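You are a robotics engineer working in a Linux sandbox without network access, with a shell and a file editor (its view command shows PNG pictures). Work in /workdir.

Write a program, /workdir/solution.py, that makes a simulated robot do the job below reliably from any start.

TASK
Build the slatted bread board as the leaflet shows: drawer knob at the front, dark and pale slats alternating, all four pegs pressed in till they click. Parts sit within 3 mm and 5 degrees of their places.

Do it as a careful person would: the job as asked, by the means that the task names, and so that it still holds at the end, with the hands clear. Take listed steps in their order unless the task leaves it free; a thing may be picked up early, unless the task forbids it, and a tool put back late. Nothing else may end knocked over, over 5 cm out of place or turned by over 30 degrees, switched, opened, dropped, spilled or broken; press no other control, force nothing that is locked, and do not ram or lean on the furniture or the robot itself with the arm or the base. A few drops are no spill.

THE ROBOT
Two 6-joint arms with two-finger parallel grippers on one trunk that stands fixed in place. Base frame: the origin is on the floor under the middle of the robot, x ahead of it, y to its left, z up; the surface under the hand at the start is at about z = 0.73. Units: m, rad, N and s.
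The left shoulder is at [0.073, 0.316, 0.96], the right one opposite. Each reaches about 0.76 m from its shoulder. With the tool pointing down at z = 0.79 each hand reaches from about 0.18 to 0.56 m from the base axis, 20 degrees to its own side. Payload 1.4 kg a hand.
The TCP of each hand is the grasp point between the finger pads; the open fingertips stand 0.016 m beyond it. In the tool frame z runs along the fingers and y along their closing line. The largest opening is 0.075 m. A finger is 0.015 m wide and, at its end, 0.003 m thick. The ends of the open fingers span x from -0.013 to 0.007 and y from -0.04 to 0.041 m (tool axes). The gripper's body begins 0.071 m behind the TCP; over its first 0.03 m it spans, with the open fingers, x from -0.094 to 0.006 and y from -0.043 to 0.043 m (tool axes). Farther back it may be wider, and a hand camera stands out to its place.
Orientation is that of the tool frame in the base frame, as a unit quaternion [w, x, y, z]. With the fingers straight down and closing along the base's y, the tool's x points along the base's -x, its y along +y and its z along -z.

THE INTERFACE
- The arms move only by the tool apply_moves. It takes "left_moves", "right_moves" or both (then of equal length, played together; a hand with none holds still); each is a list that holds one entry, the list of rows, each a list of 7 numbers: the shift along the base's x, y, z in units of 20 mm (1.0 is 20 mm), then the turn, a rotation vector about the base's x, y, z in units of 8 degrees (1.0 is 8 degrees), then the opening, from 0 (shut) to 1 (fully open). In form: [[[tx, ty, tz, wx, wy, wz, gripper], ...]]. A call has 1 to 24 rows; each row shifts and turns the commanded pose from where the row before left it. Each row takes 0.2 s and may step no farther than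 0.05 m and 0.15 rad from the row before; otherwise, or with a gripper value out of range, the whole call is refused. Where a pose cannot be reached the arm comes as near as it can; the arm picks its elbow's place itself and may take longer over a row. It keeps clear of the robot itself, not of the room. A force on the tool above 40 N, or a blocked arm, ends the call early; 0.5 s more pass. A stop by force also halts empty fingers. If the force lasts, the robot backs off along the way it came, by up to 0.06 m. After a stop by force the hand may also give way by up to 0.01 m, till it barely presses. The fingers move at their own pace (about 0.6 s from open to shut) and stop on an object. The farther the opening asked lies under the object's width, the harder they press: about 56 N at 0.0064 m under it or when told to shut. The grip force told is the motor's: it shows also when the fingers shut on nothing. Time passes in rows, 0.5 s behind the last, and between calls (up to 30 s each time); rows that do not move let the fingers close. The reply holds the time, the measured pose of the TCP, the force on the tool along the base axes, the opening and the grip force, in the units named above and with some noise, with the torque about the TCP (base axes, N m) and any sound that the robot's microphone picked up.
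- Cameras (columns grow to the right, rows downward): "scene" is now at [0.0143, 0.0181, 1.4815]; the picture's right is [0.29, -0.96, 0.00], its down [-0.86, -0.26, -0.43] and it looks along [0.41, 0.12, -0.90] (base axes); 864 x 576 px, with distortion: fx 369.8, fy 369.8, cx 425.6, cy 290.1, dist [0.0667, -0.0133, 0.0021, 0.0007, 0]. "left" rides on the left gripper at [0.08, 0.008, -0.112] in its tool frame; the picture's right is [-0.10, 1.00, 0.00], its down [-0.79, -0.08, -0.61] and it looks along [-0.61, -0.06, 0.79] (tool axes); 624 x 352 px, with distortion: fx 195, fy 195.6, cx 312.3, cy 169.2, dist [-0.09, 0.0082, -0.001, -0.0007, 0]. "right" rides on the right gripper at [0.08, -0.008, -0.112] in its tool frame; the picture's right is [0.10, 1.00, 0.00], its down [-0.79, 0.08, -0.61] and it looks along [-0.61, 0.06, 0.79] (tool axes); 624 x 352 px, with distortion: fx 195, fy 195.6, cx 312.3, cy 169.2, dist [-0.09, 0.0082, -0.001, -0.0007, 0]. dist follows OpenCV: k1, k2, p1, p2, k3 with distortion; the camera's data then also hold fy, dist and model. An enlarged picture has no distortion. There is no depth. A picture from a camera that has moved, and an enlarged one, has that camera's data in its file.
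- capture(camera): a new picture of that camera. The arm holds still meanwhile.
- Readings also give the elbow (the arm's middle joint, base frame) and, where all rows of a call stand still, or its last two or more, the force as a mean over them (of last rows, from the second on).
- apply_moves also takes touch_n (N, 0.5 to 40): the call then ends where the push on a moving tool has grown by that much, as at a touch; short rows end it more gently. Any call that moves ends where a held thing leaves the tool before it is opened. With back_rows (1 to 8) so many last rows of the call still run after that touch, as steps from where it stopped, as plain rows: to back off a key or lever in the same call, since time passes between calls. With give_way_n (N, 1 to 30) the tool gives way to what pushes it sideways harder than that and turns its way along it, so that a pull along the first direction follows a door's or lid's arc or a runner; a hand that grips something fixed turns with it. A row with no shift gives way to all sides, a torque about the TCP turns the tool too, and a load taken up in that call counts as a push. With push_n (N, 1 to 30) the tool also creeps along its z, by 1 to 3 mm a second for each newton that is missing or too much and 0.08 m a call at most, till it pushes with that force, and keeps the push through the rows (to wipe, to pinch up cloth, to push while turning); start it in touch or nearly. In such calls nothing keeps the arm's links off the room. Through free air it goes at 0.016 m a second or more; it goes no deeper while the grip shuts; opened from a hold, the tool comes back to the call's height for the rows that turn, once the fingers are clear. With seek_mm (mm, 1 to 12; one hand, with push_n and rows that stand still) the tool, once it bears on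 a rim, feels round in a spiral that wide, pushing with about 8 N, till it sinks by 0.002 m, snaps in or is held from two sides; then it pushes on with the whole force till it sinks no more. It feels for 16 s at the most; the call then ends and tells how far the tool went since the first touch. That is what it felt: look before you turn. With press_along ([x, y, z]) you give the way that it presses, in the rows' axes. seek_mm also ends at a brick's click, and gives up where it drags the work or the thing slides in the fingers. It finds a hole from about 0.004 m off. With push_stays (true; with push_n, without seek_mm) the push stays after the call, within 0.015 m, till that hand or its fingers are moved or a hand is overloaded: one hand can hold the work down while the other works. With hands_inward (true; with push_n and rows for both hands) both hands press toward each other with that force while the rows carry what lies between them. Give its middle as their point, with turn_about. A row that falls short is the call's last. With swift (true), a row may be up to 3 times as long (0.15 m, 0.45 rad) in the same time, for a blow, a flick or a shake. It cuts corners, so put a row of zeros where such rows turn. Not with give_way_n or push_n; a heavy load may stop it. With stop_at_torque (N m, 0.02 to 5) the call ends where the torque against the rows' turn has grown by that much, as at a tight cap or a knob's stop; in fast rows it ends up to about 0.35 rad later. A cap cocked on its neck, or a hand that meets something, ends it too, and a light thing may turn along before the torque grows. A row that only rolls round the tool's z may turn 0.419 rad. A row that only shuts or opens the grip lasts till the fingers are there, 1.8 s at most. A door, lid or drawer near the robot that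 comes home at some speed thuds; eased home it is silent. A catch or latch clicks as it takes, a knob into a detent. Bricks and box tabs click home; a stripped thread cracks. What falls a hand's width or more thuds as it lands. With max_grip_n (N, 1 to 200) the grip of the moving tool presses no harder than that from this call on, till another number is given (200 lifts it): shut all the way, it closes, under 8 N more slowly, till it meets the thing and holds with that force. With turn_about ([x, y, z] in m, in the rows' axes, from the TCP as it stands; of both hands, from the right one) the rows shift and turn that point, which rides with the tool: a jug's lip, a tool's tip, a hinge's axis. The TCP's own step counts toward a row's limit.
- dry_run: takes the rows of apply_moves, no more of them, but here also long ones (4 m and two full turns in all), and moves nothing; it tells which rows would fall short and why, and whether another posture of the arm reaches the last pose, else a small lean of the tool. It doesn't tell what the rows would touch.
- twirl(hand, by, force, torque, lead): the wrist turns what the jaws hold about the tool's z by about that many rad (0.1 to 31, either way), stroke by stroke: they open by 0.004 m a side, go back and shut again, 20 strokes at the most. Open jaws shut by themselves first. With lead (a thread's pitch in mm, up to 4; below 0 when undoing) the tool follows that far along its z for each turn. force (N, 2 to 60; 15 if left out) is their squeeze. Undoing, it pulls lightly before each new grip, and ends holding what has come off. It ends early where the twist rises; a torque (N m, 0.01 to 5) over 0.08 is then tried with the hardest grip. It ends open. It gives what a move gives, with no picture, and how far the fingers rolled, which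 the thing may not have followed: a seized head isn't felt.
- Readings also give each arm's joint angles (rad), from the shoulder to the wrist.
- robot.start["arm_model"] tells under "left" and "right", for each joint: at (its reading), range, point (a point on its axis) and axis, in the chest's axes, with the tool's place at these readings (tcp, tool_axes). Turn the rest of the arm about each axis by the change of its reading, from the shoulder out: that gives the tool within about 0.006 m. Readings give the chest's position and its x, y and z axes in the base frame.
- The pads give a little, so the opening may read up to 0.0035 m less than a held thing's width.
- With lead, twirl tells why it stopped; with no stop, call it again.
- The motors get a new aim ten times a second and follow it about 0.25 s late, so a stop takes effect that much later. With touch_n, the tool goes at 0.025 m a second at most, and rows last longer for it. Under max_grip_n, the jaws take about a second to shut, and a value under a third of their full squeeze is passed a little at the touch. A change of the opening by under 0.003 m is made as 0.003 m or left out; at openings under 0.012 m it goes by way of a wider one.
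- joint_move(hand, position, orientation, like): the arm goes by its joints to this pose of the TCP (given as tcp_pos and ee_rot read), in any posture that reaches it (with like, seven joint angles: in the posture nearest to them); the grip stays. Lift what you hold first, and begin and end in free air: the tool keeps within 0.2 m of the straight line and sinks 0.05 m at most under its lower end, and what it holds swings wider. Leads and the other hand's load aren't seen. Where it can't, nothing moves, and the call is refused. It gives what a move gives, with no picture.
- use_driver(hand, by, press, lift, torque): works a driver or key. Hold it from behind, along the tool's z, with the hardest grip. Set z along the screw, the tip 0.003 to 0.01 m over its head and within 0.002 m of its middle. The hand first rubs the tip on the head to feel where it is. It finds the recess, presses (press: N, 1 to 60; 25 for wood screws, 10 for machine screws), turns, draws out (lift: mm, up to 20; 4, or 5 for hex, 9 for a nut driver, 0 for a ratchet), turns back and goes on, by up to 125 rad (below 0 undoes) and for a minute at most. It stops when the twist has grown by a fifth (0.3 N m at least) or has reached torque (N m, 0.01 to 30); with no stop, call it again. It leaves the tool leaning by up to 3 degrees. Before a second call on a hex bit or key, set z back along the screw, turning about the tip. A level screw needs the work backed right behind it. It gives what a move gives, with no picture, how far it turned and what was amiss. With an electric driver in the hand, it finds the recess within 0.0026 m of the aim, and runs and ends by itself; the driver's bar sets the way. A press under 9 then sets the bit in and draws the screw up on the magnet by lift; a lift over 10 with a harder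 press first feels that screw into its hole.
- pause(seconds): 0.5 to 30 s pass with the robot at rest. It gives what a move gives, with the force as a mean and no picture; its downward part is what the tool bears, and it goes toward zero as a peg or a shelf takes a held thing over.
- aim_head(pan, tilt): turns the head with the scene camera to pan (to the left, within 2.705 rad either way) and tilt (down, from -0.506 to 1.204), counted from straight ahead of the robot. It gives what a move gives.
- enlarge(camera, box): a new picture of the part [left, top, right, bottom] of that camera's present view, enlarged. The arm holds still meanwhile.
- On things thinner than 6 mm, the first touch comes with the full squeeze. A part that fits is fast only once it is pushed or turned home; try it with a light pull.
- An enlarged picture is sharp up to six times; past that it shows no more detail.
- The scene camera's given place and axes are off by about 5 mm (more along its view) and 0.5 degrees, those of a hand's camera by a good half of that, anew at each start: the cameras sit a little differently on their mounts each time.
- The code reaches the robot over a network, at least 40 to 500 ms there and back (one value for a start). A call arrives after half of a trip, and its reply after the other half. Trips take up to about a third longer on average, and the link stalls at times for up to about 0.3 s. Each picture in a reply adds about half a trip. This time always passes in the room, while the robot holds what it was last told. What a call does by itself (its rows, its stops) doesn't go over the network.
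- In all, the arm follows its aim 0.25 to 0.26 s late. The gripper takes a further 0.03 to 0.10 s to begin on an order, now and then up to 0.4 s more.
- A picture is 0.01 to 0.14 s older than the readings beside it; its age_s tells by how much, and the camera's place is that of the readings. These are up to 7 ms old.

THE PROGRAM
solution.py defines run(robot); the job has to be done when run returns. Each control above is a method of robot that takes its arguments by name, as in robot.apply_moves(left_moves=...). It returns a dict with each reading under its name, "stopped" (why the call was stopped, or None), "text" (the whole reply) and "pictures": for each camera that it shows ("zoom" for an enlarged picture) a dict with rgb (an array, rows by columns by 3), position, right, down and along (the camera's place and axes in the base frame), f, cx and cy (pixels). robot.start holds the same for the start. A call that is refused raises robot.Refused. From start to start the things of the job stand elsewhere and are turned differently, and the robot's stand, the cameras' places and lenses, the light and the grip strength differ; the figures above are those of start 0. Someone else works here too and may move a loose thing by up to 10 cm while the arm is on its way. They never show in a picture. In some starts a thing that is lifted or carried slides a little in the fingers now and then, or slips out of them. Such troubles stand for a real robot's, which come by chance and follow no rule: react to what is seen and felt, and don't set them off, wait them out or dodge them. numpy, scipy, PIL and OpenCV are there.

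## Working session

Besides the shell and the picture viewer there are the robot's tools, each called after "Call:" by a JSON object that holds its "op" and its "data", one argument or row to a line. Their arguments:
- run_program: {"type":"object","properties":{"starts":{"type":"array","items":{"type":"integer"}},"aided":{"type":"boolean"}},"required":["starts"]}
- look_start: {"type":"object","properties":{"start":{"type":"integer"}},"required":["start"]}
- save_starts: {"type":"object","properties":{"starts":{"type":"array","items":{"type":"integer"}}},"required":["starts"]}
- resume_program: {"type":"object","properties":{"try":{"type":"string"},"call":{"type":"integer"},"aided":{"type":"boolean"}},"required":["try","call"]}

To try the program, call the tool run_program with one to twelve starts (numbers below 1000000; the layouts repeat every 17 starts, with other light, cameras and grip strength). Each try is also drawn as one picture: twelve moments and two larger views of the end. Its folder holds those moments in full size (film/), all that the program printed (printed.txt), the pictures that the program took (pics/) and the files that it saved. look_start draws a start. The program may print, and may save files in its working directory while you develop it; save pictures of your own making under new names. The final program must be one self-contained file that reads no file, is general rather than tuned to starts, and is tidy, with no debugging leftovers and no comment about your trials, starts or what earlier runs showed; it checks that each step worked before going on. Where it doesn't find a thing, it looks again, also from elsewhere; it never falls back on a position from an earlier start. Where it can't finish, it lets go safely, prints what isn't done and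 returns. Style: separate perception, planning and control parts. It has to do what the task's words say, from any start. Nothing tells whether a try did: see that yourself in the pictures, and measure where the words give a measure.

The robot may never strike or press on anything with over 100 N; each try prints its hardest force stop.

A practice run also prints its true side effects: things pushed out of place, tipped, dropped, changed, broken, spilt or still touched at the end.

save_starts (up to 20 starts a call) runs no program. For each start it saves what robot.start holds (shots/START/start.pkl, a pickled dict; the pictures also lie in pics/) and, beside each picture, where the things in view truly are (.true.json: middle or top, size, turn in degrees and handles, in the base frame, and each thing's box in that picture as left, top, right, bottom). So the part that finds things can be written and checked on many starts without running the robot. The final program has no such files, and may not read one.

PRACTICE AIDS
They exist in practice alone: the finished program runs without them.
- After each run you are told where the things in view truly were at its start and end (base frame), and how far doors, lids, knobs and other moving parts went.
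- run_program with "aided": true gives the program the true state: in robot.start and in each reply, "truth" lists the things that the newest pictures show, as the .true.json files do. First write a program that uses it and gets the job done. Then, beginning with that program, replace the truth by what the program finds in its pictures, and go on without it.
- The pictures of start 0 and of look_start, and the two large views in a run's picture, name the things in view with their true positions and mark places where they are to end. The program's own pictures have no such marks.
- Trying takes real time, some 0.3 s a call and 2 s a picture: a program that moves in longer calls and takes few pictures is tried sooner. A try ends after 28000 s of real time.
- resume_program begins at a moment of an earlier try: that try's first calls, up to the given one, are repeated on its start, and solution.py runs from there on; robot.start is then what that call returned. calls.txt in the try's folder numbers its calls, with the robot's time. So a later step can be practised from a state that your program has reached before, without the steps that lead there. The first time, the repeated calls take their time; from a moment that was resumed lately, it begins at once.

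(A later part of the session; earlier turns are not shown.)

```bash
cd /workdir && cat src/55_eyes.py
```

```text
# ---------------------------------------------------------------------------
# Perception: taking pictures and keeping the table's model in step with them
# ---------------------------------------------------------------------------

WIDE_VIEW, TIP_VIEW = (60, 0, 564, 283), (222, 100, 402, 201)
FINE = (3 * MM, 1.9 * MM)
CLEARLY = 0.82  # share of a body's edges
PADS = pose((0, 0, 10 * MM))
SLID = spread((1, 0.6, 6), (2, 6, 3))


class Eyes:
    def __init__(self, robot, hands, table):
        self.robot, self.hands, self.table = robot, hands, table
        self.scene, self.lens, self.board_seen = None, None, None
        self.tiles, self.doubted = [], []

    def aim_head(self, pan, tilt):
        self.robot.aim_head(pan=pan, tilt=tilt)
        self.lens = self.robot.capture(camera="scene")["pictures"]["scene"]
        self.scene = Frame(camera_pose(self.lens))

    def scene_view(self, low, high):
        """An enlarged picture of a part of the table."""
        corners = [(x, y, z) for x, y in itertools.product(*zip(low, high)) for z in (TABLE_Z, 0.79)]
        uv = View(self.lens, self.scene).project(np.array(corners))[0]
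        size = np.array(self.lens["rgb"].shape[1::-1])
        box = np.r_[np.maximum(uv.min(0) - 4, 0), np.minimum(uv.max(0) + 4, size)]
        picture = self.robot.enlarge(camera="scene", box=box.tolist())["pictures"]["zoom"]
        return View(picture, self.scene)

    def scene_tiles(self):
        low, high = self.table.area
        ys = np.linspace(low[1], high[1], 5)
        return [self.scene_view((low[0], a), (high[0], b)) for a, b in zip(ys, ys[1:])]

    def first_survey(self):
        """Finds the mats, the base between them and the parts, and trues up the scene camera on them."""
        table = self.table
        table.bodies.clear()
        finder = Finder(PlanView([self.scene_view(*table.area)], *table.area), table.bodies)
        if len(finder.find("mat", 2, 0.3)) < 2:
            return False
        table.bound()
        self.tiles = self.scene_tiles()
        finder.plan = PlanView(self.tiles, *table.area)
        if not finder.find("base", 1, 0.45):
            return False
        base, = table.of_kind("base")
        if np.prod([mat.centre[1] - base.centre[1] for mat in table.of_kind("mat")]) > 0:
            return False
        table.base = base
        self.adjust(5 * MM, *FINE)
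        finder.plan = PlanView(self.tiles, *table.area)
        finder.find_kit()
        self.adjust(*FINE)
        self.board_seen = base.T
        table.add_racks()
        finder.racks = table.racks
        for body in filter(finder.unsound, table.of_kind(*RACKED)):
            table.bodies.remove(body)
            finder.find_near(body)
        return True

    def adjust(self, *reaches):
        free = {b: leeway(b, 4, 1.5) for b in self.table.bodies}
        Fit(self.tiles, self.table.bodies, {self.scene: spread(5, 0.5), **free}).refine(*reaches)

    def survey(self):
        """Looks anew for loose things that don't show clearly in their places, or that the
        hands keep missing, and for all that is lost."""
        table, shares = self.table, {}
        finder = Finder(PlanView(self.tiles, *table.area), table.bodies, table.racks)
        before = list(table.bodies)  # dev
        for body in table.loose("holder", *GRIPS):
            fit = Fit(self.tiles, table.bodies, {body: leeway(body, 2, 1)}, [body])
            share, count = fit.refine(4 * MM, *FINE).support()
            if body.misses and finder.replace(body, max(share + 0.08, CLEARLY)):
                continue
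            if (share < 0.62 and count > 3) or body.misses > 1 or finder.unsound(body):
                note("gone", body.kind, fit.support(), body.misses, body.centre / MM)
                fit.undo()
                if body.kind != "holder":
                    table.bodies.remove(body)
                    shares[body] = share
        finder.decoys = [body for body in shares if body.misses > 1]
        table.lost += [body for body in shares if body not in finder.decoys]
        for kind in dict.fromkeys(body.kind for body in table.lost):
            finder.find(kind, finder.lacks(kind), CLEARLY)
        for body in table.lost:
            if finder.lacks(body.kind) and not finder.find_near(body, 0.7):
                if shares.get(body, 0) > 0.5 and not body.misses:
                    finder.restore(body)
        finder.find_kit()
        for kind in filter(finder.lacks, BARS):
            finder.find_by_outline(kind)
        for body, share in shares.items():
            if share > 0.4 and body.misses < 4 and finder.lacks(body.kind):
                finder.restore(body)
        table.lost = [body for body in table.lost if finder.lacks(body.kind) and body not in table.bodies]
        for b in table.bodies:  # dev
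            if b not in before:  # dev
                note("found", b.kind, b.centre / MM, yaw_of(b.T) / DEG, b.T[2, :3] / DEG)

    def search(self, hand):
        """Looks for the missing parts in a picture from a hand's camera."""
        table, view, known = self.table, self.look(hand), list(self.table.bodies)
        Finder(PlanView([view], *table.area), table.bodies, table.racks).find_kit()
        table.bodies[:] = [body for body in table.bodies if body in known or view.shows(body.probes).all()]

    def view_table(self, whole):
        """New pictures of the board, or of all the table."""
        corners = self.table.base.corners[:, :2]
        self.tiles = (self.scene_tiles() if whole else
                      [self.scene_view(corners.min(0) - 0.03, corners.max(0) + 0.02)])
        return self.follow_board(whole)

    def stray_of(self, part):
        """How far a part of the board is seen to lie from where it is thought to."""
        fit = Fit(self.tiles, self.table.bodies, {part: leeway(part, 3, 1)}, [part])
        share = fit.search(9 * MM, 600).refine(4 * MM, *FINE).support()[0]
        note("check", part.kind, share, fit.strayed()[[0, 1, 5]] / spread(1, 1)[[0, 1, 5]])
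        return share

    def support_for(self, part):
        """How well the pictures bear out that a part of the board lies just where it is thought to."""
        fit = Fit(self.tiles, self.table.bodies, {part: leeway(part, 0.3, 0.1)}, [part])
        share = fit.refine(*FINE).support()[0]
        fit.undo()
        return share

    def follow_board(self, widely):
        """Finds the base with what is built on it: as last seen, or outward from where it is thought to be."""
        base, board, bodies = self.table.base, self.table.board(), self.table.bodies
        unsettled = "keeper" if any(b.kind == "dark" for b in board) else "drawer"
        loose = [b for b in board if b.kind == unsettled]
        firm = [b for b in board if b not in loose]
        was = base.T
        base.put(self.board_seen)
        best = unmoved = self.try_board(loose)
        trials = [t for t in itertools.product(range(-6, 7), range(-6, 7), range(-6, 7, 3))
                  if np.linalg.norm(t) <= (6 if widely else 1)]
        for x, y, swing in sorted(trials, key=np.linalg.norm):
            base.put(was @ flat_pose(20 * MM * x, 20 * MM * y, 0, 4 * DEG * swing))
            Fit(self.tiles, bodies, {base: leeway(base, 7, 4)}, firm).search(22 * MM, 1500).refine(5 * MM)
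            Fit(self.tiles, bodies, {base: leeway(base, 3, 1)}, firm).search(8 * MM, 600)
            best = max(best, self.try_board(loose), key=lambda pair: pair[0])
            if best[0] > 0.62:
                break
        base.put(was if best[0] <= 0.45 else unmoved[1] if unmoved[0] > best[0] - 0.05 else best[1])
        note("board", best[0], offset(was, base.T) / spread(1, 1), offset(self.board_seen, base.T)[[0, 1, 5]] / spread(1, 1)[[0, 1, 5]])
        self.board_seen = base.T
        return best[0] > 0.45

    def try_board(self, loose):
        """How well the pictures bear out the board about where it is put, and where just it is then."""
        base, bodies = self.table.base, self.table.bodies
        searches = [Fit(self.tiles, bodies, {b: leeway(b, 2, 0.6)}, [b]).search(8 * MM, 400) for b in loose]
        free = {b: leeway(b, 1.5, 0.5) for b in [base] + loose}
        fit = Fit(self.tiles, bodies, free, self.table.board())
        share, found = fit.refine(*FINE).support()[0], base.T
        for each in [fit] + searches:
            each.undo()
        note("try", share)
        return share, found

    def fit(self, hand, view, free, measured=None):
        return Fit([view], self.table.bodies + hand.bodies, free, measured)

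    def look(self, hand, box=WIDE_VIEW, without=(), bent=False):
        """Takes a picture and finds the hand's place from what it shows.

        An arm that bears on something is bent: the picture then tells nothing about its joints.
        """
        view = hand.picture(box)
        anchors = [b for b in self.table.bodies if b.trusted and b is not hand.load
                   and b not in without and view.shows(b.probes).any()]
        doubt = 1.3 * hand.model.doubt(hand.reading) + (spread(2, 0.8) if bent else spread(0.6, 0.1))
        trials = []
        for widening in (1, 2.5, 6):
            wider = np.minimum(widening * doubt, np.maximum(2.5 * doubt, spread(8, 2)))
            reach = np.clip(5 * wider[:3].max(), 8 * MM, 40 * MM)
            fit = self.fit(hand, view, {hand.frame: wider}, anchors)
            share, count = fit.search(reach, 1200 if reach < 20 * MM else 3000).refine(
                *[8 * MM] * int(reach > 20 * MM), 4 * MM, *FINE).support()
            merit = share * (count > 15) - 0.1 * (widening > 1 and hand.calibrated)
            trials.append((merit, wider, hand.frame.local))
            if merit <= 0.55:  # dev
                note("look?", share, count, fit.strayed() / spread(1, 1))
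            fit.undo()
            if count <= 15 and hand.calibrated and widening == 1:
                return view
            if merit > 0.55:
                break
        merit, doubt, found = max(trials, key=lambda trial: trial[0])
        if merit < 0.45:
            if box is not WIDE_VIEW:
                return view
            hand.model.loosen(4)
            raise Setback("the %s camera doesn't show what it should" % hand.side)
        hand.frame.local = found
        roots = dict.fromkeys(b.chain()[-1] for b in anchors)
        free = {b: leeway(b, 1.5 if b is self.table.base else 1, 0.3) for b in roots}
        fit = self.fit(hand, view, {hand.frame: doubt, **free}, anchors).refine(*FINE)
        seen = hand.frame.T
        fit.undo()
        if not bent:
            hand.model.update(hand.reading, seen, fit.covariance[:6, :6])
        hand.frame.local = seen if bent else hand.model.true(hand.reading)
        return view

    def close_box(self, hand, points):
        """The part of a hand camera's picture that holds some points."""
        uv = View(hand.lens, hand.camera).project(points)[0]
        middle, size = (uv.min(0) + uv.max(0)) / 2, np.array(hand.lens["rgb"].shape[1::-1])
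        half = np.clip((np.ptp(uv, axis=0) / size).max() + 0.1, 0.4, 0.8) * size / 2
        middle = np.clip(middle, half, size - half)
        return np.r_[middle - half, middle + half].tolist()

    def find_fingers(self, hand):
        """Measures where the hand's camera sits against the open fingertips."""
        view, seen = hand.picture(TIP_VIEW), hand.camera.T
        tips = Frame(hand.frame.T)
        fingers = [Body("finger", f.local, tips, f.shape) for f in hand.fingers.values()]
        fit = Fit([view], self.table.bodies + fingers, {tips: spread(3, 0.02)}, fingers)
        if fit.search(9 * MM, 800).refine(3 * MM, 1.5 * MM, 0.8 * MM).support()[0] < 0.6:
            return False
        hand.camera.local = inverse(tips.T) @ seen
        return True

    def find_part(self, hand, view, part, doubt, others=()):
        """Fits a part, with what rides on it, to a hand's picture; tells if that bears it out."""
        fit = Fit([view, *others], self.table.bodies + hand.bodies, {part: doubt},
                  [b for b in self.table.bodies if b is part or (b.trusted and part in b.chain())])
        reach = np.clip(3 * doubt[:3].max() + 0.2 * doubt[3:].max(), 6 * MM, 25 * MM)
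        quality, nearby = fit.refine(4 * MM, *FINE).quality(part), part.local
        fit.undo()
        farther = fit.search(reach, 800).refine(4 * MM, *FINE).quality(part)
        if farther > quality + 0.05:
            quality = farther
        else:
            part.local = nearby
        note("seen", part.kind, quality, farther, fit.strayed() / spread(1, 1))
        if quality < 0.38:
            fit.undo()
        return quality >= 0.38

    def mind_neighbours(self, hand, view):
        """Makes sure that the loose things near a hand are where they are thought to be."""
        for body in self.table.loose(*GRIPS):
            distance = np.linalg.norm((body.probes - hand.frame.T[:3, 3])[:, :2], axis=1).min()
            if distance < 0.16 and body not in self.doubted and view.shows(body.probes).any():
                fit = self.fit(hand, view, {body: leeway(body, 1.5, 0.7)}, [body])
                share, count = fit.refine(4 * MM, *FINE).support()
                fit.undo()
                if share < 0.3 and count >= 12:
                    self.doubted.append(body)
                    raise Setback("a %s has been moved" % body.kind)

    def second_view(self, hand):
        """The board and a hand's load from the scene camera, trued up on the board as it is known."""
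        board = self.table.board()
        points = np.vstack([self.table.base.corners, hand.load.corners + (0.03, 0, 0)])[:, :2]
        view = self.scene_view(points.min(0) - 0.01, points.max(0) + 0.01)
        view.frame = Frame(self.scene.T)
        fit = Fit([view], self.table.bodies + hand.bodies + [hand.arm()],
                  {view.frame: spread(2, 0.02)}, [body for body in board if body.trusted])
        share = fit.search(7 * MM, 400).refine(*FINE).support()[0]
        note("second", fit.support(), fit.strayed()[:3] / MM)
        return [view] if share > 0.45 else []

    def refit(self, hand, views, part):
        """Measures a part of the board in pictures where a hand and its arm may hide some of it."""
        fit = Fit(views, self.table.bodies + hand.bodies + [hand.arm()], {part: leeway(part, 1.5, 0.5)}, [part])
        share = fit.search(6 * MM, 400).refine(4 * MM, *FINE).support()[0]
        note("refit", fit.support(), fit.strayed()[[0, 1, 5]] / spread(1, 1)[[0, 1, 5]])
        if share < 0.5:
            fit.undo()

    def find_load(self, hand, views, doubt):
        """Measures how a part lies in the hand; doubt is along it, across it and upward.

        If the pictures bear that out poorly, the part may have slid down or swung between
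        the pads. Tells whether they leave it believable that the part is where it is put.
        """
        part, closing = hand.load, hand.frame.T[:3, 1]
        along = unit(np.cross(closing, UP))
        hold = Frame(PADS, hand.frame)
        hold.put(pose(hold.T[:3, 3], np.c_[along, closing, np.cross(along, closing)]))
        part.ride_on(hold)
        before = hold.local
        bodies = self.table.bodies + hand.bodies + [hand.arm()]
        fit = Fit(views, bodies, {hold: doubt}, [part])
        reach = max(2.5 * doubt[:3].max() + 0.2 * doubt[4], 5 * MM)
        share, count = fit.search(reach, 1200).refine(4 * MM, *FINE).support()
        best = hold.local if share > 0.3 else before
        note("held", share, [len(e.uv) for e in fit.edges], offset(before, hold.local) / spread(1, 1))
        if share < 0.7:
            hold.local = before @ pose(UP * -5 * MM)
            fit = Fit(views, bodies, {hold: SLID}, [part]).search(25 * MM, 3000)
            if_slid = fit.refine(8 * MM, 4 * MM, *FINE).support()[0]
            note("slid?", if_slid, [len(e.uv) for e in fit.edges], offset(before, hold.local) / spread(1, 1))
            if if_slid > max(share + 0.15, share + 16 / max(count, 1), 0.55):
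                best, share = hold.local, if_slid
        hold.local = best
        part.ride_on(hand.frame)
        return share > 0.25 or count < 40

    def find_depth(self, peg, views, others=()):
        """Finds how deep a peg stands in its hole; gives the share of its edges that is borne out."""
        def trial(z, lean):
            peg.local[2, 3] = z
            fit = Fit(views, self.table.bodies + list(others),
                      {peg: spread((0.7, 0.7, 1.2), (lean, lean, 0.01))}, [peg])
            if lean > 1:
                fit.search(5 * MM, 300)
            share, count = fit.refine(*FINE).support()
            found = peg.local[2, 3]
            fit.undo()
            return share * count / (count + 3) - 0.15 * (lean > 1), found

        trials = [trial(peg.local[2, 3], 2.5)]
        trials += [trial(z * MM, 0.01) for z in range(PEG_Z, RAIL_TOP + 6, 3)]
        share, peg.local[2, 3] = max(trials)
        note("depth", share, peg.local[:3, 3] / MM)
        return share
```

```bash
cd /workdir && cat src/70_job.py
```

```text
# ---------------------------------------------------------------------------
# The job
# ---------------------------------------------------------------------------

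# seats: the poses, in the base's frame, in which a part may be left at this place
Place = namedtuple("Place", "name kind seats")


def place(name, kind, xyz, yaws):
    return Place(name, kind, np.array([flat_pose(*np.array(xyz) * MM, yaw * DEG) for yaw in yaws]))


SIDES = (("right", 1), ("left", -1))
STEPS = [
    [place(side + " rail", "rail", (s * RAIL_X, 0, BASE_TOP), [90 + 90 * s]) for side, s in SIDES],
    [place("back rail", "back", (0, BACK_Y, BASE_TOP), (90, -90))],
    [place("drawer", "drawer", (0, 0.6, BASE_TOP), [0])],
    [place("dark slat %d" % (k + 4), "dark", (0, k * NOTCH_PITCH, SLAT_Z), (90, -90)) for k in (3, 1, -1, -3)],
    [place("pale slat %d" % (k + 4), "pale", (0, k * NOTCH_PITCH, SLAT_Z), (90, -90)) for k in (2, 0, -2)],
    [place(side + " keeper", "keeper", (s * RAIL_X, 0, RAIL_TOP), (0, 180)) for side, s in SIDES],
    [place("%s %s peg" % (end, side), "peg", (s * RAIL_X, e * HOLE_Y, PEG_SET), range(0, 360, 10))
     for end, e in (("back", 1), ("front", -1)) for side, s in SIDES],
]
# Parts that nothing locates, and between which bounds their ends may be seen, in mm along the base's x and y.
# Rails confine the drawer on three sides, and the pegs draw a keeper into its place.
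SLIDING = {"drawer": ((-3.5, -2.9), (3.5, 2.8)), "keeper": ((-5.5, -5.5), (5.5, 5.5))}
HEAD_AIMS = ((0.15, 1.1), (0.0, 1.0), (0.35, 1.0), (0.15, 1.2))
PATIENCE, MOST_SETBACKS = 7, 40


def note(*words):
    pass


class Job:
    def __init__(self, robot):
        self.robot = robot
        self.hands = [Hand(robot, side) for side in ("left", "right")]
        self.table = Table()
        self.eyes = Eyes(robot, self.hands, self.table)
        self.planner = Planner(self.hands, self.table)
        self.skills = Skills(self.hands, self.table, self.eyes, self.planner)
        self.head_aims, self.trouble, self.tows = itertools.cycle(HEAD_AIMS), None, 0
        self.done, self.checked, self.clicked, self.sought = {}, set(), set(), set()

    def open_places(self, step):
        return [spot for spot in step if spot.name not in self.done]

    # -- keeping track --------------------------------------------------------

    def take_stock(self):
        """Clears the hands away and brings the model of the table up to date."""
        for hand in self.hands:
            self.skills.withdraw(hand)
        if self.table.base is None:
            self.eyes.aim_head(*next(self.head_aims))
            if not self.eyes.first_survey():
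                raise Setback("the mats or the base weren't found")
        else:
            if not self.eyes.view_table(whole=True):
                raise Setback("the board wasn't found")
            self.check_parts()
            self.eyes.survey()
            for spot in next(filter(None, map(self.open_places, STEPS)), ()):
                self.recognise(spot)
            for part in self.table.of_kind(*GRIPS):
                part.trusted = part.kind in SLIDING or not self.table.is_astray(part)
        self.table.bound()

    def inspect(self):
        for hand in self.hands:
            self.skills.park(hand)
        self.skills.attempt = None
        if not (self.eyes.view_table(whole=False) and self.check_parts()):
            raise Setback("a part isn't in its place")

    def check_parts(self):
        """Measures the parts that are new or could have moved; those out of place count as loose again."""
        all_well = True
        for spot in itertools.chain(*STEPS):
            part = self.done.get(spot.name)
            if part is None or (spot.name in self.checked and part.kind not in ("peg", *SLIDING)):
                continue
            if self.is_seated(part, spot):
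                self.checked.add(spot.name)
                continue
            all_well = False
            del self.done[spot.name]
            self.checked.discard(spot.name)
            self.clicked.discard(spot.name)
            part.ride_on(None)
        return all_well

    def is_seated(self, part, spot):
        known = spot.name in self.checked
        if part.kind == "peg":
            share = self.eyes.find_depth(part, self.eyes.tiles)
            return share > (0.25 if known else 0.45) and part.local[2, 3] < (RAIL_TOP - 4) * MM
        before, unmoved = part.local, self.eyes.support_for(part)
        share = self.eyes.stray_of(part)
        if share < 0.5 or (known and unmoved > share - 0.1):
            part.local = before
            return known and unmoved > 0.3
        seat, miss = self.nearest_seat(part, spot)
        if part.kind in SLIDING:
            low, high = np.array(SLIDING[part.kind]) * MM
            return ((miss[:, :2] > low) & (miss[:, :2] < high)).all()
        seen, part.local = part.local, seat.copy()
        if np.abs(miss).max() < 2.5 * MM or self.eyes.support_for(part) > share - 0.1:
            return True
        part.local = seen
        return False

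    def nearest_seat(self, part, spot):
        """The seat that a part is nearest to, and how far its ends are off along the base's axes."""
        base = self.table.base.T
        return min(((seat, miss_of(part, base @ seat) @ base[:3, :3]) for seat in spot.seats),
                   key=lambda pair: np.abs(pair[1]).max())

    def recognise(self, spot):
        """A part that was lost on its way may have come to sit in its place."""
        table = self.table
        if spot.kind == "peg" and len(table.of_kind("peg")) < KIT["peg"]:
            peg = Body("peg", spot.seats[0], table.base)
            table.bodies.append(peg)
            if self.eyes.find_depth(peg, self.eyes.tiles) < 0.55:
                table.bodies.remove(peg)
            elif peg.local[2, 3] < (RAIL_TOP - 4) * MM:
                self.done[spot.name] = peg
            else:
                peg.ride_on(None)
        for part in table.loose(spot.kind) if spot.kind != "peg" else ():
            if np.abs(self.nearest_seat(part, spot)[1]).max() < 1.8 * MM:
                part.ride_on(table.base)
                self.done[spot.name] = part

    # -- building ---------------------------------------------------------------

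    def parts_for(self, spots):
        """The loose parts to choose from; one that lies on the board has to be cleared first."""
        table, kind = self.table, spots[0].kind
        if not table.loose(kind) or (len(table.of_kind(kind)) < KIT[kind] and kind not in self.sought):
            self.sought.add(kind)
            self.skills.search(kind)
        parts = sorted(table.loose(kind), key=lambda b: b.centre[0])
        if not parts:
            raise Setback("no %s was found" % kind)
        astray = list(filter(table.is_astray, parts))
        there = (table.base.T @ spots[0].seats[0])[:3, 3]
        return [min(astray, key=lambda b: np.linalg.norm(b.centre - there))] if astray else parts

    def fill(self, spots):
        """Takes a part to one of these places, or to where it can be taken better."""
        table, planner, skills = self.table, self.planner, self.skills
        parts = self.parts_for(spots)
        if spots[0].kind in SLIDING and self.slide_home(parts[0], spots[0]):
            return
        options = [(planner.move_for(parts, table.base.T @ s.seats), s) for s in spots]
        options = [option for option in options if option[0]]
        if not options:
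            raise Setback("no way was found to fit the " + spots[0].name)
        move, spot = max(options, key=lambda option: option[0].cost)
        hand, part = move.hand, move.part
        note("MOVE", spot.name, hand.side, move.cost, move.roll, move.rest is not None, "w", move.width / MM, "p", angle_between(-move.grasp[:3, 2], UP) / DEG)
        skills.take(move)
        goals = table.base.T @ spot.seats if move.rest is None else move.rest[None]
        k = planner.goal_for(hand, goals)
        if k is None:
            skills.put_down(hand, planner.rest_for(hand))
        elif move.rest is not None:
            skills.put_down(hand, move.rest)
        else:
            skills.put_in(hand, spot.seats[k])
            self.done[spot.name] = part

    def slide_home(self, part, spot):
        """Slides a part that lies flat close by its place; tells if it is such a one."""
        goal = self.table.base.T @ self.nearest_seat(part, spot)[0]
        near = (np.abs(offset(goal, part.T)) < spread((20, 40, 2), (1.5, 1.5, 12))).all()
        move = near and self.planner.direct(part, goal[None])
        if move:
            note("SLIDE", spot.name, offset(goal, part.T) / spread(1, 1))
            self.skills.slide(move, part, goal, 1.2 * MM)
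            part.ride_on(self.table.base)
            self.done[spot.name] = part
        return bool(move)

    def draw_board_near(self):
        """Slides the board toward the robot, by a rail, till both arms can work on all of it."""
        table, base = self.table, self.table.base
        mats = table.of_kind("mat")
        front = min(mat.corners[:, 0].min() for mat in mats)
        heading = np.mean([yaw_of(mat.T) for mat in mats])
        middle = np.mean([mat.T[:2, 3] for mat in mats], 0)
        x = max(0.39, front + 0.085)
        goal = flat_pose(x, middle[1] + (x - middle[0]) * np.tan(heading), TABLE_Z, heading - np.pi / 2)
        way = offset(base.T, goal)
        if abs(way[1]) < 15 * MM * (1 + self.tows) and abs(way[5]) < 7 * DEG * (1 + self.tows):
            return
        moves = (self.planner.direct(rail, (goal @ rail.local)[None], TOWING_GRASPS)
                 for rail in table.of_kind("rail"))
        move = min(filter(None, moves), key=lambda m: m.cost, default=None)
        if move:
            note("DRAG", move.hand.side, move.cost, way / spread(1, 1))
            self.checked.clear()
            self.tows += 1
            self.skills.slide(move, base, goal, 9 * MM)
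            self.inspect()

    def build(self):
        for number, step in enumerate(STEPS):
            if all(spot.name in self.checked for spot in step):
                continue
            if number == 1 and self.open_places(step):
                self.draw_board_near()
            for _ in range(3 * len(step)):
                spots = self.open_places(step)
                if spots:
                    self.fill(spots if number == 0 else spots[:1])
            if self.open_places(step):
                raise Setback("a part couldn't be brought to its place")
            self.inspect()
        for spot in STEPS[-1]:
            if spot.name not in self.clicked and self.skills.press(self.done[spot.name]):
                self.clicked.add(spot.name)
        self.inspect()
        if len(self.clicked) < len(STEPS[-1]):
            raise Setback("a peg didn't click")

    def work(self):
        """Builds on till the board is done, or setbacks come with no progress between them."""
        best, in_a_row = 0, 0
        for _ in range(MOST_SETBACKS):
            try:
                self.take_stock()
                self.build()
                return True
            except (Setback, self.robot.Refused) as setback:
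                note("SETBACK", setback)
                self.trouble = setback
            if self.skills.attempt:
                hand, T = self.skills.attempt
                hand.mishaps.append(T)
                self.skills.attempt = None
            progress = len(self.done) + len(self.checked) + len(self.clicked)
            best, in_a_row = max(best, progress), 1 if progress > best else in_a_row + 1
            if in_a_row == PATIENCE:
                break
        return False

    def give_up(self):
        for hand in self.hands:
            for step in (self.skills.withdraw, self.skills.release, self.skills.withdraw):
                try:
                    step(hand)
                except (Setback, self.robot.Refused):
                    continue
        left = [spot.name for spot in itertools.chain(*STEPS) if spot.name not in self.checked]
        left += ["pressing the " + spot.name for spot in STEPS[-1] if spot.name not in self.clicked]
        print("Stopped, because %s. Not done: %s." % (self.trouble, ", ".join(left) or "the last check"))


def run(robot):
    job = Job(robot)
    if job.work():
        print("The bread board is built, and all four pegs have clicked.")
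    else:
        job.give_up()
```

```bash
cd /workdir && cat src/60_skills.py
```

```text
# ---------------------------------------------------------------------------
# Control: taking, fitting, sliding and pressing parts
# ---------------------------------------------------------------------------

PARKING = {"left": (0.45, -0.5, 1.45, 1.25, 0, 0), "right": (0, -0.5, 1.45, 1.25, 0, 0)}
TOOL_DOWN = turn(y=np.pi)
DOWNWARD = np.r_[-UP, 0, 0, 0]
CARRIED = spread((0.4, 0.3, 0.8), (0.4, 0.9, 0.4))
PIVOTED = spread((1, 0.4, 0.6), (0.3, 2.5, 0.3))
PRESSES = (12, 17, 20, 20, 22, 22, 24, 24, 26, 26, 26, 26)  # N
# Where a peg feels for the rail's hole under the keeper, along the base's x and y
PECKS = np.array([(0.3, 0), (0.3, 0), (1.7, 0), (-1.1, 0), (0.3, 1.3), (0.3, -1.3), (0.3, 0), (3, 0), (-2.5, 0),
                  (1.5, 1.2), (-1, -1.2), (1.5, -1.2), (-1, 1.2), (4.5, 0), (-4, 0)]) * MM
POISE, PEG_PLAY = 4.5 * MM, 0.5 * MM
PEG_DRAG = 6  # N; more is felt only where a peg stands on a rim

# A gate is a rim that a part has to pass, with ways through it (best first) and the height under
# which the part is through (both heights in mm over its seat). Each stage of a way gives the place
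# of the part's lowest corner (mm across, along and over the rim), how far the part is tipped toward
# that corner (degrees along and across) and how far it is swung about its middle. The corner
# goes in first and slides up to the walls, which then guide the rest.
Gate = namedtuple("Gate", "rim ways through sides", defaults=[(1,)])
END_FIRST = [(0, -3, 2, 3, 0, 0), (0, -3, -6, 3, 0, 0), (0, 5, -6, 3, 0, 0), (0, 5, -7, 0, 0, 0),
             (0, 1.5, -11, 0, 0, 0)]
RIM_FIRST = [(-2.2, 0, 1.5, 0, 14, 0), (-2.2, 0, -3, 0, 14, 0), (3.5, 0, -3, 0, 14, 0),
             (3.5, 2, -3.5, 0, 12, 0), (3.5, -2, -4, 0, 9, 0), (2.5, 1.5, -4.5, 0, 5, 0),
             (1.5, -1, -5, 0, 2, 0), (0, 0, -7.5, 0, 0, 0)]


def corner_first(inset, roll):
    return [(-inset, -3, 1.5, 3, roll, 0), (-inset, -3, -4, 3, roll, 0), (2.5 - inset, 4.5, -4.5, 3, roll, 0),
            (0.5 - inset, 3, -4, -0.3, roll, 0), (3.5, 2.5, -4.3, -0.3, roll, 0), (3.5, 2.5, -4.5, 0, 18, 0),
            (3.5, 2.5, -5.2, 0, 14, 1.2), (3.5, 2.5, -6.2, 0, 11, -1.2), (3, 2, -7.5, 0, 7, 1.2),
            (3, 2, -8, 0, 3, -1.2), (1, 1, -9, 0, 0, 0), (0, 0, -13.5, 0, 0, 0)]


def front_first(roll):
    return [(8, -6, 3, 6, roll, 0), (8, -6, -8, 6, roll, 0), (8, 7, -8, 6, roll, 0),
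            (8, 6, -9, 0, roll, 0), (8, 2, -21, 0, roll, 0), (4, 0, -20, 0, 0, 0)]


def straight(top, depth):
    return [(0, 0, top, 0, 0, 0), (0, 0, -depth, 0, 0, 0)]


PEG_SET = 30
HOLD_OFF = 14 * MM
ONTO_DOWELS = Gate(DOWEL_HEIGHT, [straight(1.5, DOWEL_HEIGHT + 1.5)], 2.5)
INTO_NOTCHES = Gate(NOTCH_DEPTH, [corner_first(4.5, 28), corner_first(3, 20)], 2.3, (1, -1))
GATES = {
    "rail": [ONTO_DOWELS],
    "back": [Gate(RAIL_HEIGHT, [END_FIRST], RAIL_HEIGHT - 6.5), ONTO_DOWELS],
    "drawer": [Gate(RAIL_HEIGHT, [front_first(roll) for roll in (5, 2.5, 0)], RAIL_HEIGHT - 8, (-1,)),
               Gate(0, [straight(1.5, 2)], 4)],
    "dark": [INTO_NOTCHES],
    "pale": [INTO_NOTCHES],
    "keeper": [Gate(0, [straight(5, 0)], 7)],
}
THROUGH_KEEPER = Gate(KEEPER_TOP - PEG_SET, [RIM_FIRST], KEEPER_TOP - PEG_SET - 3.8)
INTO_HOLDER = Gate(HOLDER_HEIGHT - 12, [RIM_FIRST], HOLDER_HEIGHT - 12 - 3.8)

# One gate on a part's way, with the body that has the gate and the part's seat in that body's frame
Leg = namedtuple("Leg", "host seat gate")


def ends_of(part):
    """The middles of the two ends of a part's underside, or a peg's tip, in its own frame."""
    if part.kind == "peg":
        return np.zeros((1, 3))
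    low, high = part.shape.bounds
    along = np.abs(GRIPS[part.kind].site[:3, 1]) * (high - low) / 2
    return (low + high) / 2 * (1, 1, 0) + np.array([-along, along])


def miss_of(part, goal):
    """How far a part's ends are from their places at a goal, in the room's axes."""
    return carry(part.T, ends_of(part)) - carry(goal, ends_of(part))


def way_out(hand, rise):
    """Tool poses that back off upward. An upright peg is stirred, or friction may lift the keeper with it."""
    part, start = hand.load, hand.model.true(hand.reading)
    if not (part and part.kind == "peg" and part.T[2, 2] > 0.9):
        return [shifted(hand.aim, UP * rise)]
    stirring = [shifted(start, np.array([4.5 * np.cos(a), 4.5 * np.sin(a), a + 1]) * MM) for a in range(12)]
    return [start, *stirring, shifted(start, UP * rise)]


class Skills:
    def __init__(self, hands, table, eyes, planner):
        self.hands, self.table, self.eyes, self.planner = hands, table, eyes, planner
        self.attempt = None

    def travel(self, hand, goal):
        hand.follow(self.planner.route(hand, goal))

    def park(self, hand):
        if not hand.parked:
            self.travel(hand, hand.model.true(hand.model.kinematics.forward(np.array(PARKING[hand.side]))))
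            hand.parked = True

    def engage(self, hand):
        """Clears the other arm away, and trues this one up if that is still to do."""
        for other in self.hands:
            if other is not hand:
                self.park(other)
        if hand.calibrated:
            return
        side = 1 if hand.side == "left" else -1
        x, y, _ = self.table.base.centre
        hand.opening = FULL_OPENING
        for shift, z, yaw in ((0.05, 0.87, 0), (0.1, 0.85, -50)):
            goal = flat_pose(min(x - 0.07, 0.42), y + side * shift, z, side * yaw * DEG) @ TOOL_DOWN
            inward = unit((hand.model.kinematics.foot - goal[:3, 3]) * (1, 1, 0))
            goals = [shifted(goal, inward * way) for way in np.arange(0, 0.2, 0.01)]
            self.travel(hand, max(goals, key=lambda T: min(hand.model.room(T), 0.1)))
            self.eyes.look(hand)
            if not hand.calibrated and self.eyes.find_fingers(hand):
                hand.calibrated = True
                self.eyes.look(hand)

    def withdraw(self, hand):
        """From wherever a step was broken off: puts back what the hand holds, and parks it."""
        if hand.parked:
            return
        hand.relax()
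        if not hand.load and hand.opening == 0 and hand.width > 3 * MM:
            hand.set_opening(min(hand.width + 6 * MM, FULL_OPENING))
        if hand.frame.T[2, 3] < TABLE_Z + 0.12:
            hand.play(paced([hand.aim, *way_out(hand, 35 * MM)], 6 * MM if hand.load else 12 * MM))
        if hand.load:
            self.put_down(hand, self.planner.rest_for(hand))
        self.park(hand)

    def release(self, hand):
        """The last resort: lowers the load onto whatever is under it, and lets go."""
        part = hand.load
        if not part:
            return
        others = [b for b in self.table.obstacles() if b is not part]
        points = carry(part.T, SKINS[part.kind])
        drop = (points[:, 2] - heights(others, points[:, :2])).min()
        hand.trace([shifted(hand.aim, UP * -max(drop, 0))])
        self.let_go(hand, None)

    def search(self, kind):
        """Looks over the table from above the mats and the board, till one more part of a kind is found."""
        table, known = self.table, len(self.table.of_kind(kind))
        places = [body.centre for body in table.of_kind("mat", "base")]
        for (x, y, _), heading in itertools.product(places, (70, -70)):
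            T = flat_pose(min(x, 0.45), y, 0.9, heading * DEG) @ TOOL_DOWN
            hand = max(self.hands, key=lambda h: h.model.room(T))
            if hand.model.room(T) > 0 and len(table.of_kind(kind)) == known:
                self.engage(hand)
                self.travel(hand, T)
                self.eyes.search(hand)

    # -- taking -------------------------------------------------------------

    def grip(self, move):
        """Looks at a part from above it, goes down round it and shuts the fingers."""
        hand, part, planner, eyes = move.hand, move.part, self.planner, self.eyes
        self.engage(hand)
        T = planner.rolled(part, move.grasp, move.roll)
        self.attempt = hand, T
        hand.opening = planner.opening_for(part, T, move.width) or move.width + LETTING_GO
        self.travel(hand, shifted(T, UP * HOVER))
        low = part.corners[:, 2].max() + 5 * MM - carry(T, (0, 0, TIP))[2]
        subject = part.chain()[-1]
        level = subject.trusted and (subject.kind == "peg" or np.abs(subject.T[2, :3]).max() > 0.9999)
        for height, shift in ((low, 3 if subject.trusted else 4), (0, 1)):
            view = eyes.look(hand)
            doubt = leeway(subject, shift, 0.6 * shift) if level else spread(shift, 0.6 * shift)
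            if not eyes.find_part(hand, view, subject, doubt, () if level else eyes.tiles):
                part.misses += 1
                raise Setback("the %s isn't where it was" % part.kind)
            if height:
                eyes.mind_neighbours(hand, view)
            T = planner.rolled(part, move.grasp, move.roll)
            hand.go(shifted(T, UP * height), 12 * MM)
        hand.settle(T, PADS[None, :3, 3], 1.2 * MM, 2)
        hand.set_opening(0.0)
        note("shut", hand.width / MM, offset(T, hand.frame.T) / spread(1, 1))
        if not -3.5 * MM < hand.width - move.width < 2.5 * MM:
            part.misses += 1
            raise Setback("the fingers missed the %s" % part.kind)
        part.misses, part.trusted = 0, True

    def take(self, move):
        hand, part = move.hand, move.part
        self.grip(move)
        part.ride_on(hand.frame)
        part.local = self.squared(part, move.grasp)
        hand.load, hand.load_width = part, move.width
        start = hand.aim
        free = shifted(start, UP * (32 if part.kind == "peg" else 10) * MM)
        hand.follow([[start, free], [free, shifted(start, UP * HOVER)]], 14 * MM)
        along, pivot = (1, 2) if part.kind == "drawer" else (2, 1.2)
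        doubt = spread((along, 0.6, 1.2), (1 + abs(move.roll) / 3, pivot, 0.6))
        self.eyes.find_load(hand, [self.eyes.look(hand)], doubt)

    @staticmethod
    def squared(part, grasp):
        """A part's pose in the hand once the pads have squared it up."""
        change = offset(PADS, part.local @ grasp @ PADS)
        if part.kind == "peg":
            change[3:] = 0
        return PADS @ nudge(change * (1, 0, 1, 0, 1, 0)) @ inverse(PADS) @ inverse(grasp)

    # -- putting ------------------------------------------------------------

    def bring(self, hand, T, tolerance, tries):
        """Holds the load at a pose in free air."""
        part = hand.load
        hand.settle(T @ inverse(part.local), carry(part.local, ends_of(part)), tolerance, tries)

    def lead(self, hand, poses, step=3 * MM):
        hand.trace([T @ inverse(hand.load.local) for T in poses], step)

    def let_go(self, hand, parent):
        part = hand.load
        part.ride_on(parent)
        hand.load = None
        hand.set_opening(hand.load_width + LETTING_GO)
        rise = max(part.corners[:, 2].max() + 8 * MM - carry(hand.frame.T, (0, 0, TIP))[2], 15 * MM)
        hand.go(shifted(hand.aim, UP * rise), 10 * MM)
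        return part

    def put_down(self, hand, rest):
        part = hand.load
        self.attempt = hand, rest @ inverse(part.local)
        if part.kind == "peg" and rest[2, 2] > 0.9:
            return self.put_in_holder(hand, rest)
        above = shifted(rest, UP * 22 * MM)
        self.travel(hand, above @ inverse(part.local))
        self.eyes.find_load(hand, [self.eyes.look(hand)], CARRIED)
        self.bring(hand, above, 1.5 * MM, 2)
        down = shifted(rest, UP * -2 * MM) @ inverse(part.local)
        hand.play(paced([hand.aim, down], 5 * MM, ease=False), touch_n=10)
        self.let_go(hand, None).put(rest)

    def put_in_holder(self, hand, rest):
        holder = self.table.nearest("holder", rest[:3, 3])
        self.insert(hand, [Leg(holder, pose(UP * 12 * MM, inverse(holder.T) @ rest), INTO_HOLDER)])
        self.let_go(hand, None).put(rest)

    def put_in(self, hand, seat):
        """Fits the load to the board and lets go of it."""
        part, base = hand.load, self.table.base
        self.attempt = hand, base.T @ seat @ inverse(part.local)
        if part.kind == "peg":
            self.set_peg(hand, seat)
        else:
            self.insert(hand, [Leg(base, seat, gate) for gate in GATES[part.kind]])
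        self.let_go(hand, base)
        part.local = seat.copy()
        if part.kind == "peg":
            self.eyes.find_depth(part, [self.eyes.look(hand, without=[part])], hand.bodies)

    def set_peg(self, hand, seat):
        """Leads a peg through the keeper, which lies loose and slides with it, into the rail."""
        keeper = self.table.nearest("keeper", (self.table.base.T @ seat)[:3, 3])
        over_hole = inverse(keeper.local) @ seat
        over_hole[:2, 3] = 0, np.sign(over_hole[1, 3]) * HOLE_Y * MM
        leg = Leg(keeper, over_hole, THROUGH_KEEPER)
        keeper.trusted = False
        try:
            self.insert(hand, [leg], lambda: self.peck(hand, leg, seat))
        finally:
            keeper.trusted = True
        far_hole = carry(keeper.local, -over_hole[:3, 3] * (1, 1, 0))
        along = (seat[:3, 3] - far_hole) * np.sign(over_hole[1, 3])
        keeper.local = flat_pose(*seat[:2, 3], RAIL_TOP * MM, np.arctan2(-along[0], along[1])) @ pose(
            -over_hole[:3, 3] * (1, 1, 0))

    def peck(self, hand, leg, seat):
        """With a peg in the keeper's hole: draws that over the rail's, and dips till the peg sinks.

        The keeper shows where the peg is better than the peg does, since its height is known.
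        """
        peg, keeper, goal = hand.load, leg.host, self.table.base.T @ seat
        axes, rail_top = self.table.base.T[:2, :2], (RAIL_TOP - PEG_SET) * MM
        pinned = any(abs(b.local[0, 3] - seat[0, 3]) < 10 * MM for b in self.table.board() if b.kind == "peg")
        aim, play = pose((*peg.T[:2, 3], goal[2, 3] + rail_top + POISE), goal), np.zeros(2)
        for number, aside in enumerate(PECKS):
            self.bring(hand, aim, MM, 2)
            for again in (False, True):
                views = self.sight(hand, keeper, True)
                if (number and not again) or self.off_hole(peg, leg) > 5.5 * MM:
                    self.gauge(hand, views)
                if self.off_hole(peg, leg) > 7 * MM:
                    return False
                self.eyes.refit(hand, views[1:], keeper)
                hole, before = (keeper.local @ leg.seat - seat)[:2, 3], peg.T[:2, 3]
                miss = aside - hole - play
                step = axes @ (miss - pinned * np.clip(miss, -MM, MM) * (0, 0.7))
                note("peck", aside / MM, "hole", hole / MM, "gap", (keeper.T @ leg.seat - peg.T)[:2, 3] / MM, "play", play / MM)
                if np.linalg.norm(step) < 0.7 * MM and angle_between(peg.T[:3, 2], UP) < 2 * DEG:
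                    break
                aim[:2, 3] = before + step
                self.bring(hand, aim, 0.5 * MM, 3)
                play = play + (peg.T[:2, 3] - before) @ axes
                play *= PEG_PLAY / max(np.linalg.norm(play), PEG_PLAY)
            if self.dip(hand) and self.is_below(hand, goal, rail_top - 2 * MM):
                self.lead(hand, [pose((*peg.T[:2, 3], goal[2, 3] - MM), goal)])
                return True
            level = goal[2, 3] + rail_top
            aim[2, 3] = np.clip(peg.T[2, 3], level - 2.5 * MM, level + 2.5 * MM) + POISE
        return False

    @staticmethod
    def off_hole(peg, leg):
        """How far from the keeper's hole a peg's tip seems to be; it shows that the peg has swung."""
        return np.linalg.norm((leg.host.T @ leg.seat - peg.T)[:2, 3])

    def dip(self, hand):
        """Lowers a peg in short steps while it follows; harder pushes would swing it in the fingers."""
        tips = []
        for step in (4, 2.5, 2.5, 2.5):
            hand.trace([shifted(hand.aim, UP * -step * MM)], 2.5 * MM)
            tips.append(hand.load.T[:3, 3])
            moved = tips[-1] - tips[0]
            lag, skid = moved[2] + 2.2 * MM * (len(tips) - 1), np.linalg.norm(moved[:2])
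            note("dip", (hand.load.T[:3, 3] - self.table.base.T[:3, 3]) @ self.table.base.T[:3, :3] / MM, lag / MM, hand.reply[hand.side + "_wrist_force"])
            if lag + max(skid - 0.6 * MM, 0) / 2 > 1.6 * MM or hand.upthrust > 2 * PEG_DRAG:
                return False
        return True

    def insert(self, hand, legs, finish=lambda: True):
        """Brings the load through its gates to its seat, with a fresh start if it bears on a rim."""
        part, first = hand.load, legs[0]
        for attempt in range(4):
            ways = [self.way_in(hand, leg, attempt if leg is first else 0) for leg in legs]
            self.line_up(hand, first, ways[0], attempt > 0)
            if all(self.pass_gate(hand, *pair, attempt) for pair in zip(legs, ways)) and finish():
                return
            height = miss_of(part, first.host.T @ first.seat)[:, 2].min()
            hand.trace(way_out(hand, (first.gate.rim + 17) * MM - height), 6 * MM)
        raise Setback("the %s didn't go in" % part.kind)

    def way_in(self, hand, leg, attempt):
        """The load's poses at the stages of a gate, in the seat's frame.

        The end at the hand's camera goes first. Later attempts take another corner and a wider sweep.
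        """
        part, grasp, goal = hand.load, inverse(hand.load.local), leg.host.T @ leg.seat
        ways = np.array(leg.gate.ways, float) * np.r_[np.full(2, 1.4 if attempt > 1 else 1), 1, 1, 1, 1]
        if part.kind == "peg":
            heading = np.arctan2(-grasp[0, 1], grasp[1, 1])
            corners = [(turn(z=heading + k * np.pi / 2), np.array([4 * MM, 0, 0]), 1, 1) for k in (0, 2, 1, 3)]
        else:
            axes = pose(R=GRIPS[part.kind].site)
            half = np.abs(carry(inverse(axes), part.shape.corners)).max(0)
            end = np.sign(carry(inverse(part.T @ axes), hand.camera.T[:3, 3])[1])
            corners = [(axes, half * (side, end, 0), side, end) for side in leg.gate.sides]
        options = []
        for k, rank in itertools.product(range(len(corners)), range(len(ways))):
            axes, corner, side, end = corners[k]
            way = np.array([axes @ pose(corner + np.array([side * across, end * along, leg.gate.rim + up]) * MM)
                            @ turn(x=-end * pitch * DEG) @ turn(y=side * roll * DEG) @ pose(-corner)
                            @ turn(z=swing * DEG) @ inverse(axes)
                            for across, along, up, pitch, roll, swing in ways[rank]])
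            tools = goal @ np.array([shifted(way[0], UP * HOLD_OFF), *way]) @ grasp
            room = hand.model.room(tools).min()
            fits = room > 0 and self.planner.clear(tools[len(tools) // 3], hand.load_width, [part])
            outward, _, upward = tools[0, :3, 2]
            merit = (min(room, 0.15) - 0.06 * (k > 1) - 0.1 * rank - 0.03 * upward
                     - 0.04 * outward * (len(leg.gate.sides) > 1))
            options.append((fits and room > 0.05, fits, merit, way))
        options.sort(key=lambda option: option[:3], reverse=True)
        return options[attempt % max(sum(option[0] for option in options), 1)][-1]

    def line_up(self, hand, leg, way, again):
        """Holds the load over its first gate and measures both from there."""
        part = hand.load
        T = shifted(leg.host.T @ leg.seat @ way[0], UP * HOLD_OFF)
        if np.linalg.norm(offset(part.T, T)[:3]) < 40 * MM and miss_of(part, T)[:, 2].min() > -5 * MM and (
                np.linalg.norm(offset(part.T, T)[3:]) < 35 * DEG):
            hand.go(T @ inverse(part.local), 15 * MM)
        else:
            self.travel(hand, T @ inverse(part.local))
        self.gauge(hand, self.sight(hand, leg.host, False), 6 * MM * (again and part.kind != "peg"))

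    def sight(self, hand, host, close):
        """Measures what the load is to go into; gives the hand's picture and, if it is of use, the scene's."""
        part, base, eyes, box = hand.load, self.table.base, self.eyes, WIDE_VIEW
        if close:
            ends = carry(part.T, ends_of(part))
            near = ends[np.linalg.norm(ends - hand.camera.T[:3, 3], axis=1).argmin()]
            if part.kind == "drawer":
                near = near + part.T[:3, :3] @ (0, -0.08, 0)
            around = np.array(list(itertools.product((-0.02, 0.02), (-0.02, 0.02), (-0.015, 0.015))))
            box = eyes.close_box(hand, np.vstack([near + around, hand.frame.T[:3, 3]]))
        view, found = eyes.look(hand, box), True
        if host is base or (base in host.chain() and not close):
            found = eyes.find_part(hand, view, base, leeway(base, 0.7, 0.15) if close else leeway(base, 2, 0.5))
        from_above = eyes.second_view(hand)
        if not (found or from_above):
            raise Setback("the base isn't where it was")
        if host is not base and not any(eyes.find_part(hand, view, host, leeway(host, *doubt))
                                        for doubt in ((2, 0.5), (6, 2.5))):
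            raise Setback("the %s isn't where it was" % host.kind)
        return [view] + from_above

    def gauge(self, hand, views, slid=0.0):
        """Measures the load, which may have slid along itself."""
        kind = hand.load.kind
        doubt = CARRIED * (2 if kind in ("peg", "drawer") else 1) + (slid, 0, 0, 0, 0, 0)
        if not self.eyes.find_load(hand, views, doubt):
            raise Setback("the %s has shifted in the fingers" % kind)

    def pass_gate(self, hand, leg, way, attempt):
        """Leads the load through a gate; at a plain one it also feels about for the opening."""
        part, (host, seat, gate) = hand.load, leg
        self.bring(hand, shifted(host.T @ seat @ way[0], UP * 2.5 * MM), 1.2 * MM, 2)
        self.gauge(hand, self.sight(hand, host, True))
        way = host.T @ seat @ way
        self.bring(hand, way[0], 0.6 * MM, 3)
        note("aimed", miss_of(part, way[0]) / MM)
        self.lead(hand, way[1:], 2.5 * MM)
        if part.kind == "peg" and hand.upthrust > PEG_DRAG + 2 * attempt:
            note("blocked", hand.upthrust)
            return False
        through = (gate.through + 0.3 * attempt) * MM
        if self.is_below(hand, host.T @ seat, through):
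            return True
        if len(way) > 2 or not gate.rim:
            return False
        touching = shifted(way[0], UP * -4.5 * MM)
        middle = carry(touching, ends_of(part)).mean(0)
        self.lead(hand, [pose(middle + radius * np.array([np.cos(a), np.sin(a), 0]))
                         @ turn(z=radius / 0.15 * np.sin(2.5 * a)) @ pose(-middle) @ touching
                         for a, radius in zip(np.arange(36) * np.pi / 3, np.linspace(1.5, 4.5, 36) * MM)]
                  + [touching, way[-1]], 5 * MM)
        return self.is_below(hand, host.T @ seat, through)

    def is_below(self, hand, goal, height):
        """Whether the load is seen to have sunk to some height over a goal.

        The soft arm's readings hide much of a blockage, and a bar pivots between the pads:
        so it is judged by a picture, and near the grip.
        """
        part = hand.load
        note("felt", miss_of(part, goal) / MM)
        view, held, points = self.eyes.look(hand, bent=True), part.local, np.zeros((1, 3))
        if part.kind in ("drawer", "dark", "pale"):
            self.eyes.find_load(hand, [view], PIVOTED)
            if miss_of(part, goal)[:, 2].max() > height + 3 * MM:
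                note("pivoted", miss_of(part, goal) / MM)
                return False
            part.local = held
        if part.kind != "peg":
            along, gripped = GRIPS[part.kind].site[:3, 1], (inverse(part.local) @ PADS)[:3, 3]
            points = np.array([gripped - 0.04 * along, gripped + 0.04 * along, points[0]])
        miss = carry(part.T, points) - carry(goal, points)
        note("gate", height / MM, miss / MM)
        return miss[:, 2].max() < height and np.linalg.norm(miss[:, :2], axis=1).max() < 8 * MM

    # -- sliding and pressing -------------------------------------------------

    def slide(self, move, body, goal, tolerance):
        """Grips a part and slides the body that it belongs to over what it rests on.

        The soft arm is led by the pull that the step before took, but never leans on the body.
        """
        hand, kinematics, pads = move.hand, move.hand.model.kinematics, PADS[:3, 3]
        self.grip(move)
        level, hold = body.T[2, 3], inverse(body.T) @ hand.frame.T
        gripped, way = carry(hold, pads) * (1, 1, 0), offset(body.T, goal)
        for _ in range(int(np.linalg.norm(way[:2]) / (12 * MM) + abs(way[5]) / (5 * DEG)) + 14):
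            pull = kinematics.wrench(hand.frame.T, hand.aim, pads)
            note("slid", way / spread(1, 1), pull[:3], pull[3:] * 10, hand.reply[hand.side + "_wrist_force"])
            if np.linalg.norm(way[:2]) + 0.1 * abs(way[5]) < tolerance:
                break
            if np.abs(offset(hand.frame.T, hand.aim)[3:]).max() > 22 * DEG:
                raise Setback("the %s doesn't slide" % body.kind)
            pull[2] = -1.5
            share = 1 / max(np.linalg.norm(way[:2]) / (12 * MM) + abs(way[5]) / (5 * DEG), 1)
            hand.trace([kinematics.aim_for(between(body.T, goal, share) @ hold, pull, pads)], 6 * MM)
            x, y, _ = carry(hand.frame.T, pads)
            body.put(flat_pose(x, y, level, yaw_of(hand.frame.T @ inverse(hold))) @ pose(-gripped))
            way = offset(body.T, goal)
        hand.trace([shifted(body.T @ hold, UP * -MM)])
        hand.set_opening(move.width + 2 * LETTING_GO)
        hand.go(shifted(hand.aim, UP * HOVER), 15 * MM)

    def press(self, peg):
        """Presses a peg's head with the shut fingertips till it clicks; tells if it did.

        A peg that leans jams, so the fingertips are watched and steered to stay over its hole.
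        """
        base, eyes = self.table.base, self.eyes
        peg.local[2, 3] = PEG_SET * MM
        hand, T = self.planner.press_for(peg)
        self.attempt, hold = (hand, T), inverse(peg.T) @ T
        self.engage(hand)
        hand.opening = 0.0
        self.travel(hand, shifted(T, UP * 25 * MM))
        for height in (11 * MM, 6 * MM):
            eyes.find_part(hand, eyes.look(hand, without=[peg]), base, leeway(base, 2, 0.5))
            hand.settle(shifted(peg.T @ hold, UP * height), FINGERTIP[None], 0.8 * MM, 3)
        T, aside, depth = peg.T @ hold, np.zeros(2), PEG_SET * MM
        head = carry(T, FINGERTIP)
        note("press", hand.side, hand.model.kinematics.joints(T))
        hand.play([hand.aim] * 12, push_n=4, press_along=[0, 0, -1])
        for force in PRESSES:
            felt = carry(hand.frame.T, FINGERTIP) - head
            eyes.look(hand, without=[peg], bent=True)
            seen = carry(hand.frame.T, FINGERTIP) - head
            note("pressing", force, "felt", felt / MM, "seen", seen / MM, "aside", aside / MM, hand.reply[hand.side + "_wrist_force"])
            if np.linalg.norm(seen[:2]) > 8 * MM:
                break
            aside, depth = np.clip(aside - 1.5 * seen[:2], -12 * MM, 12 * MM), PEG_SET * MM + seen[2]
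            touching = shifted(T, (*aside, felt[2]))
            hand.trace([hand.model.kinematics.aim_for(touching, force * DOWNWARD, FINGERTIP)], 4 * MM)
            if hand.heard_click():
                depth = PEG_Z * MM
                break
        hand.relax()
        hand.go(shifted(hand.aim, UP * 25 * MM), 10 * MM)
        peg.local[2, 3] = depth
        if depth < (PEG_Z + 1) * MM:
            return True
        hand.mishaps.append(T)
        return False
```

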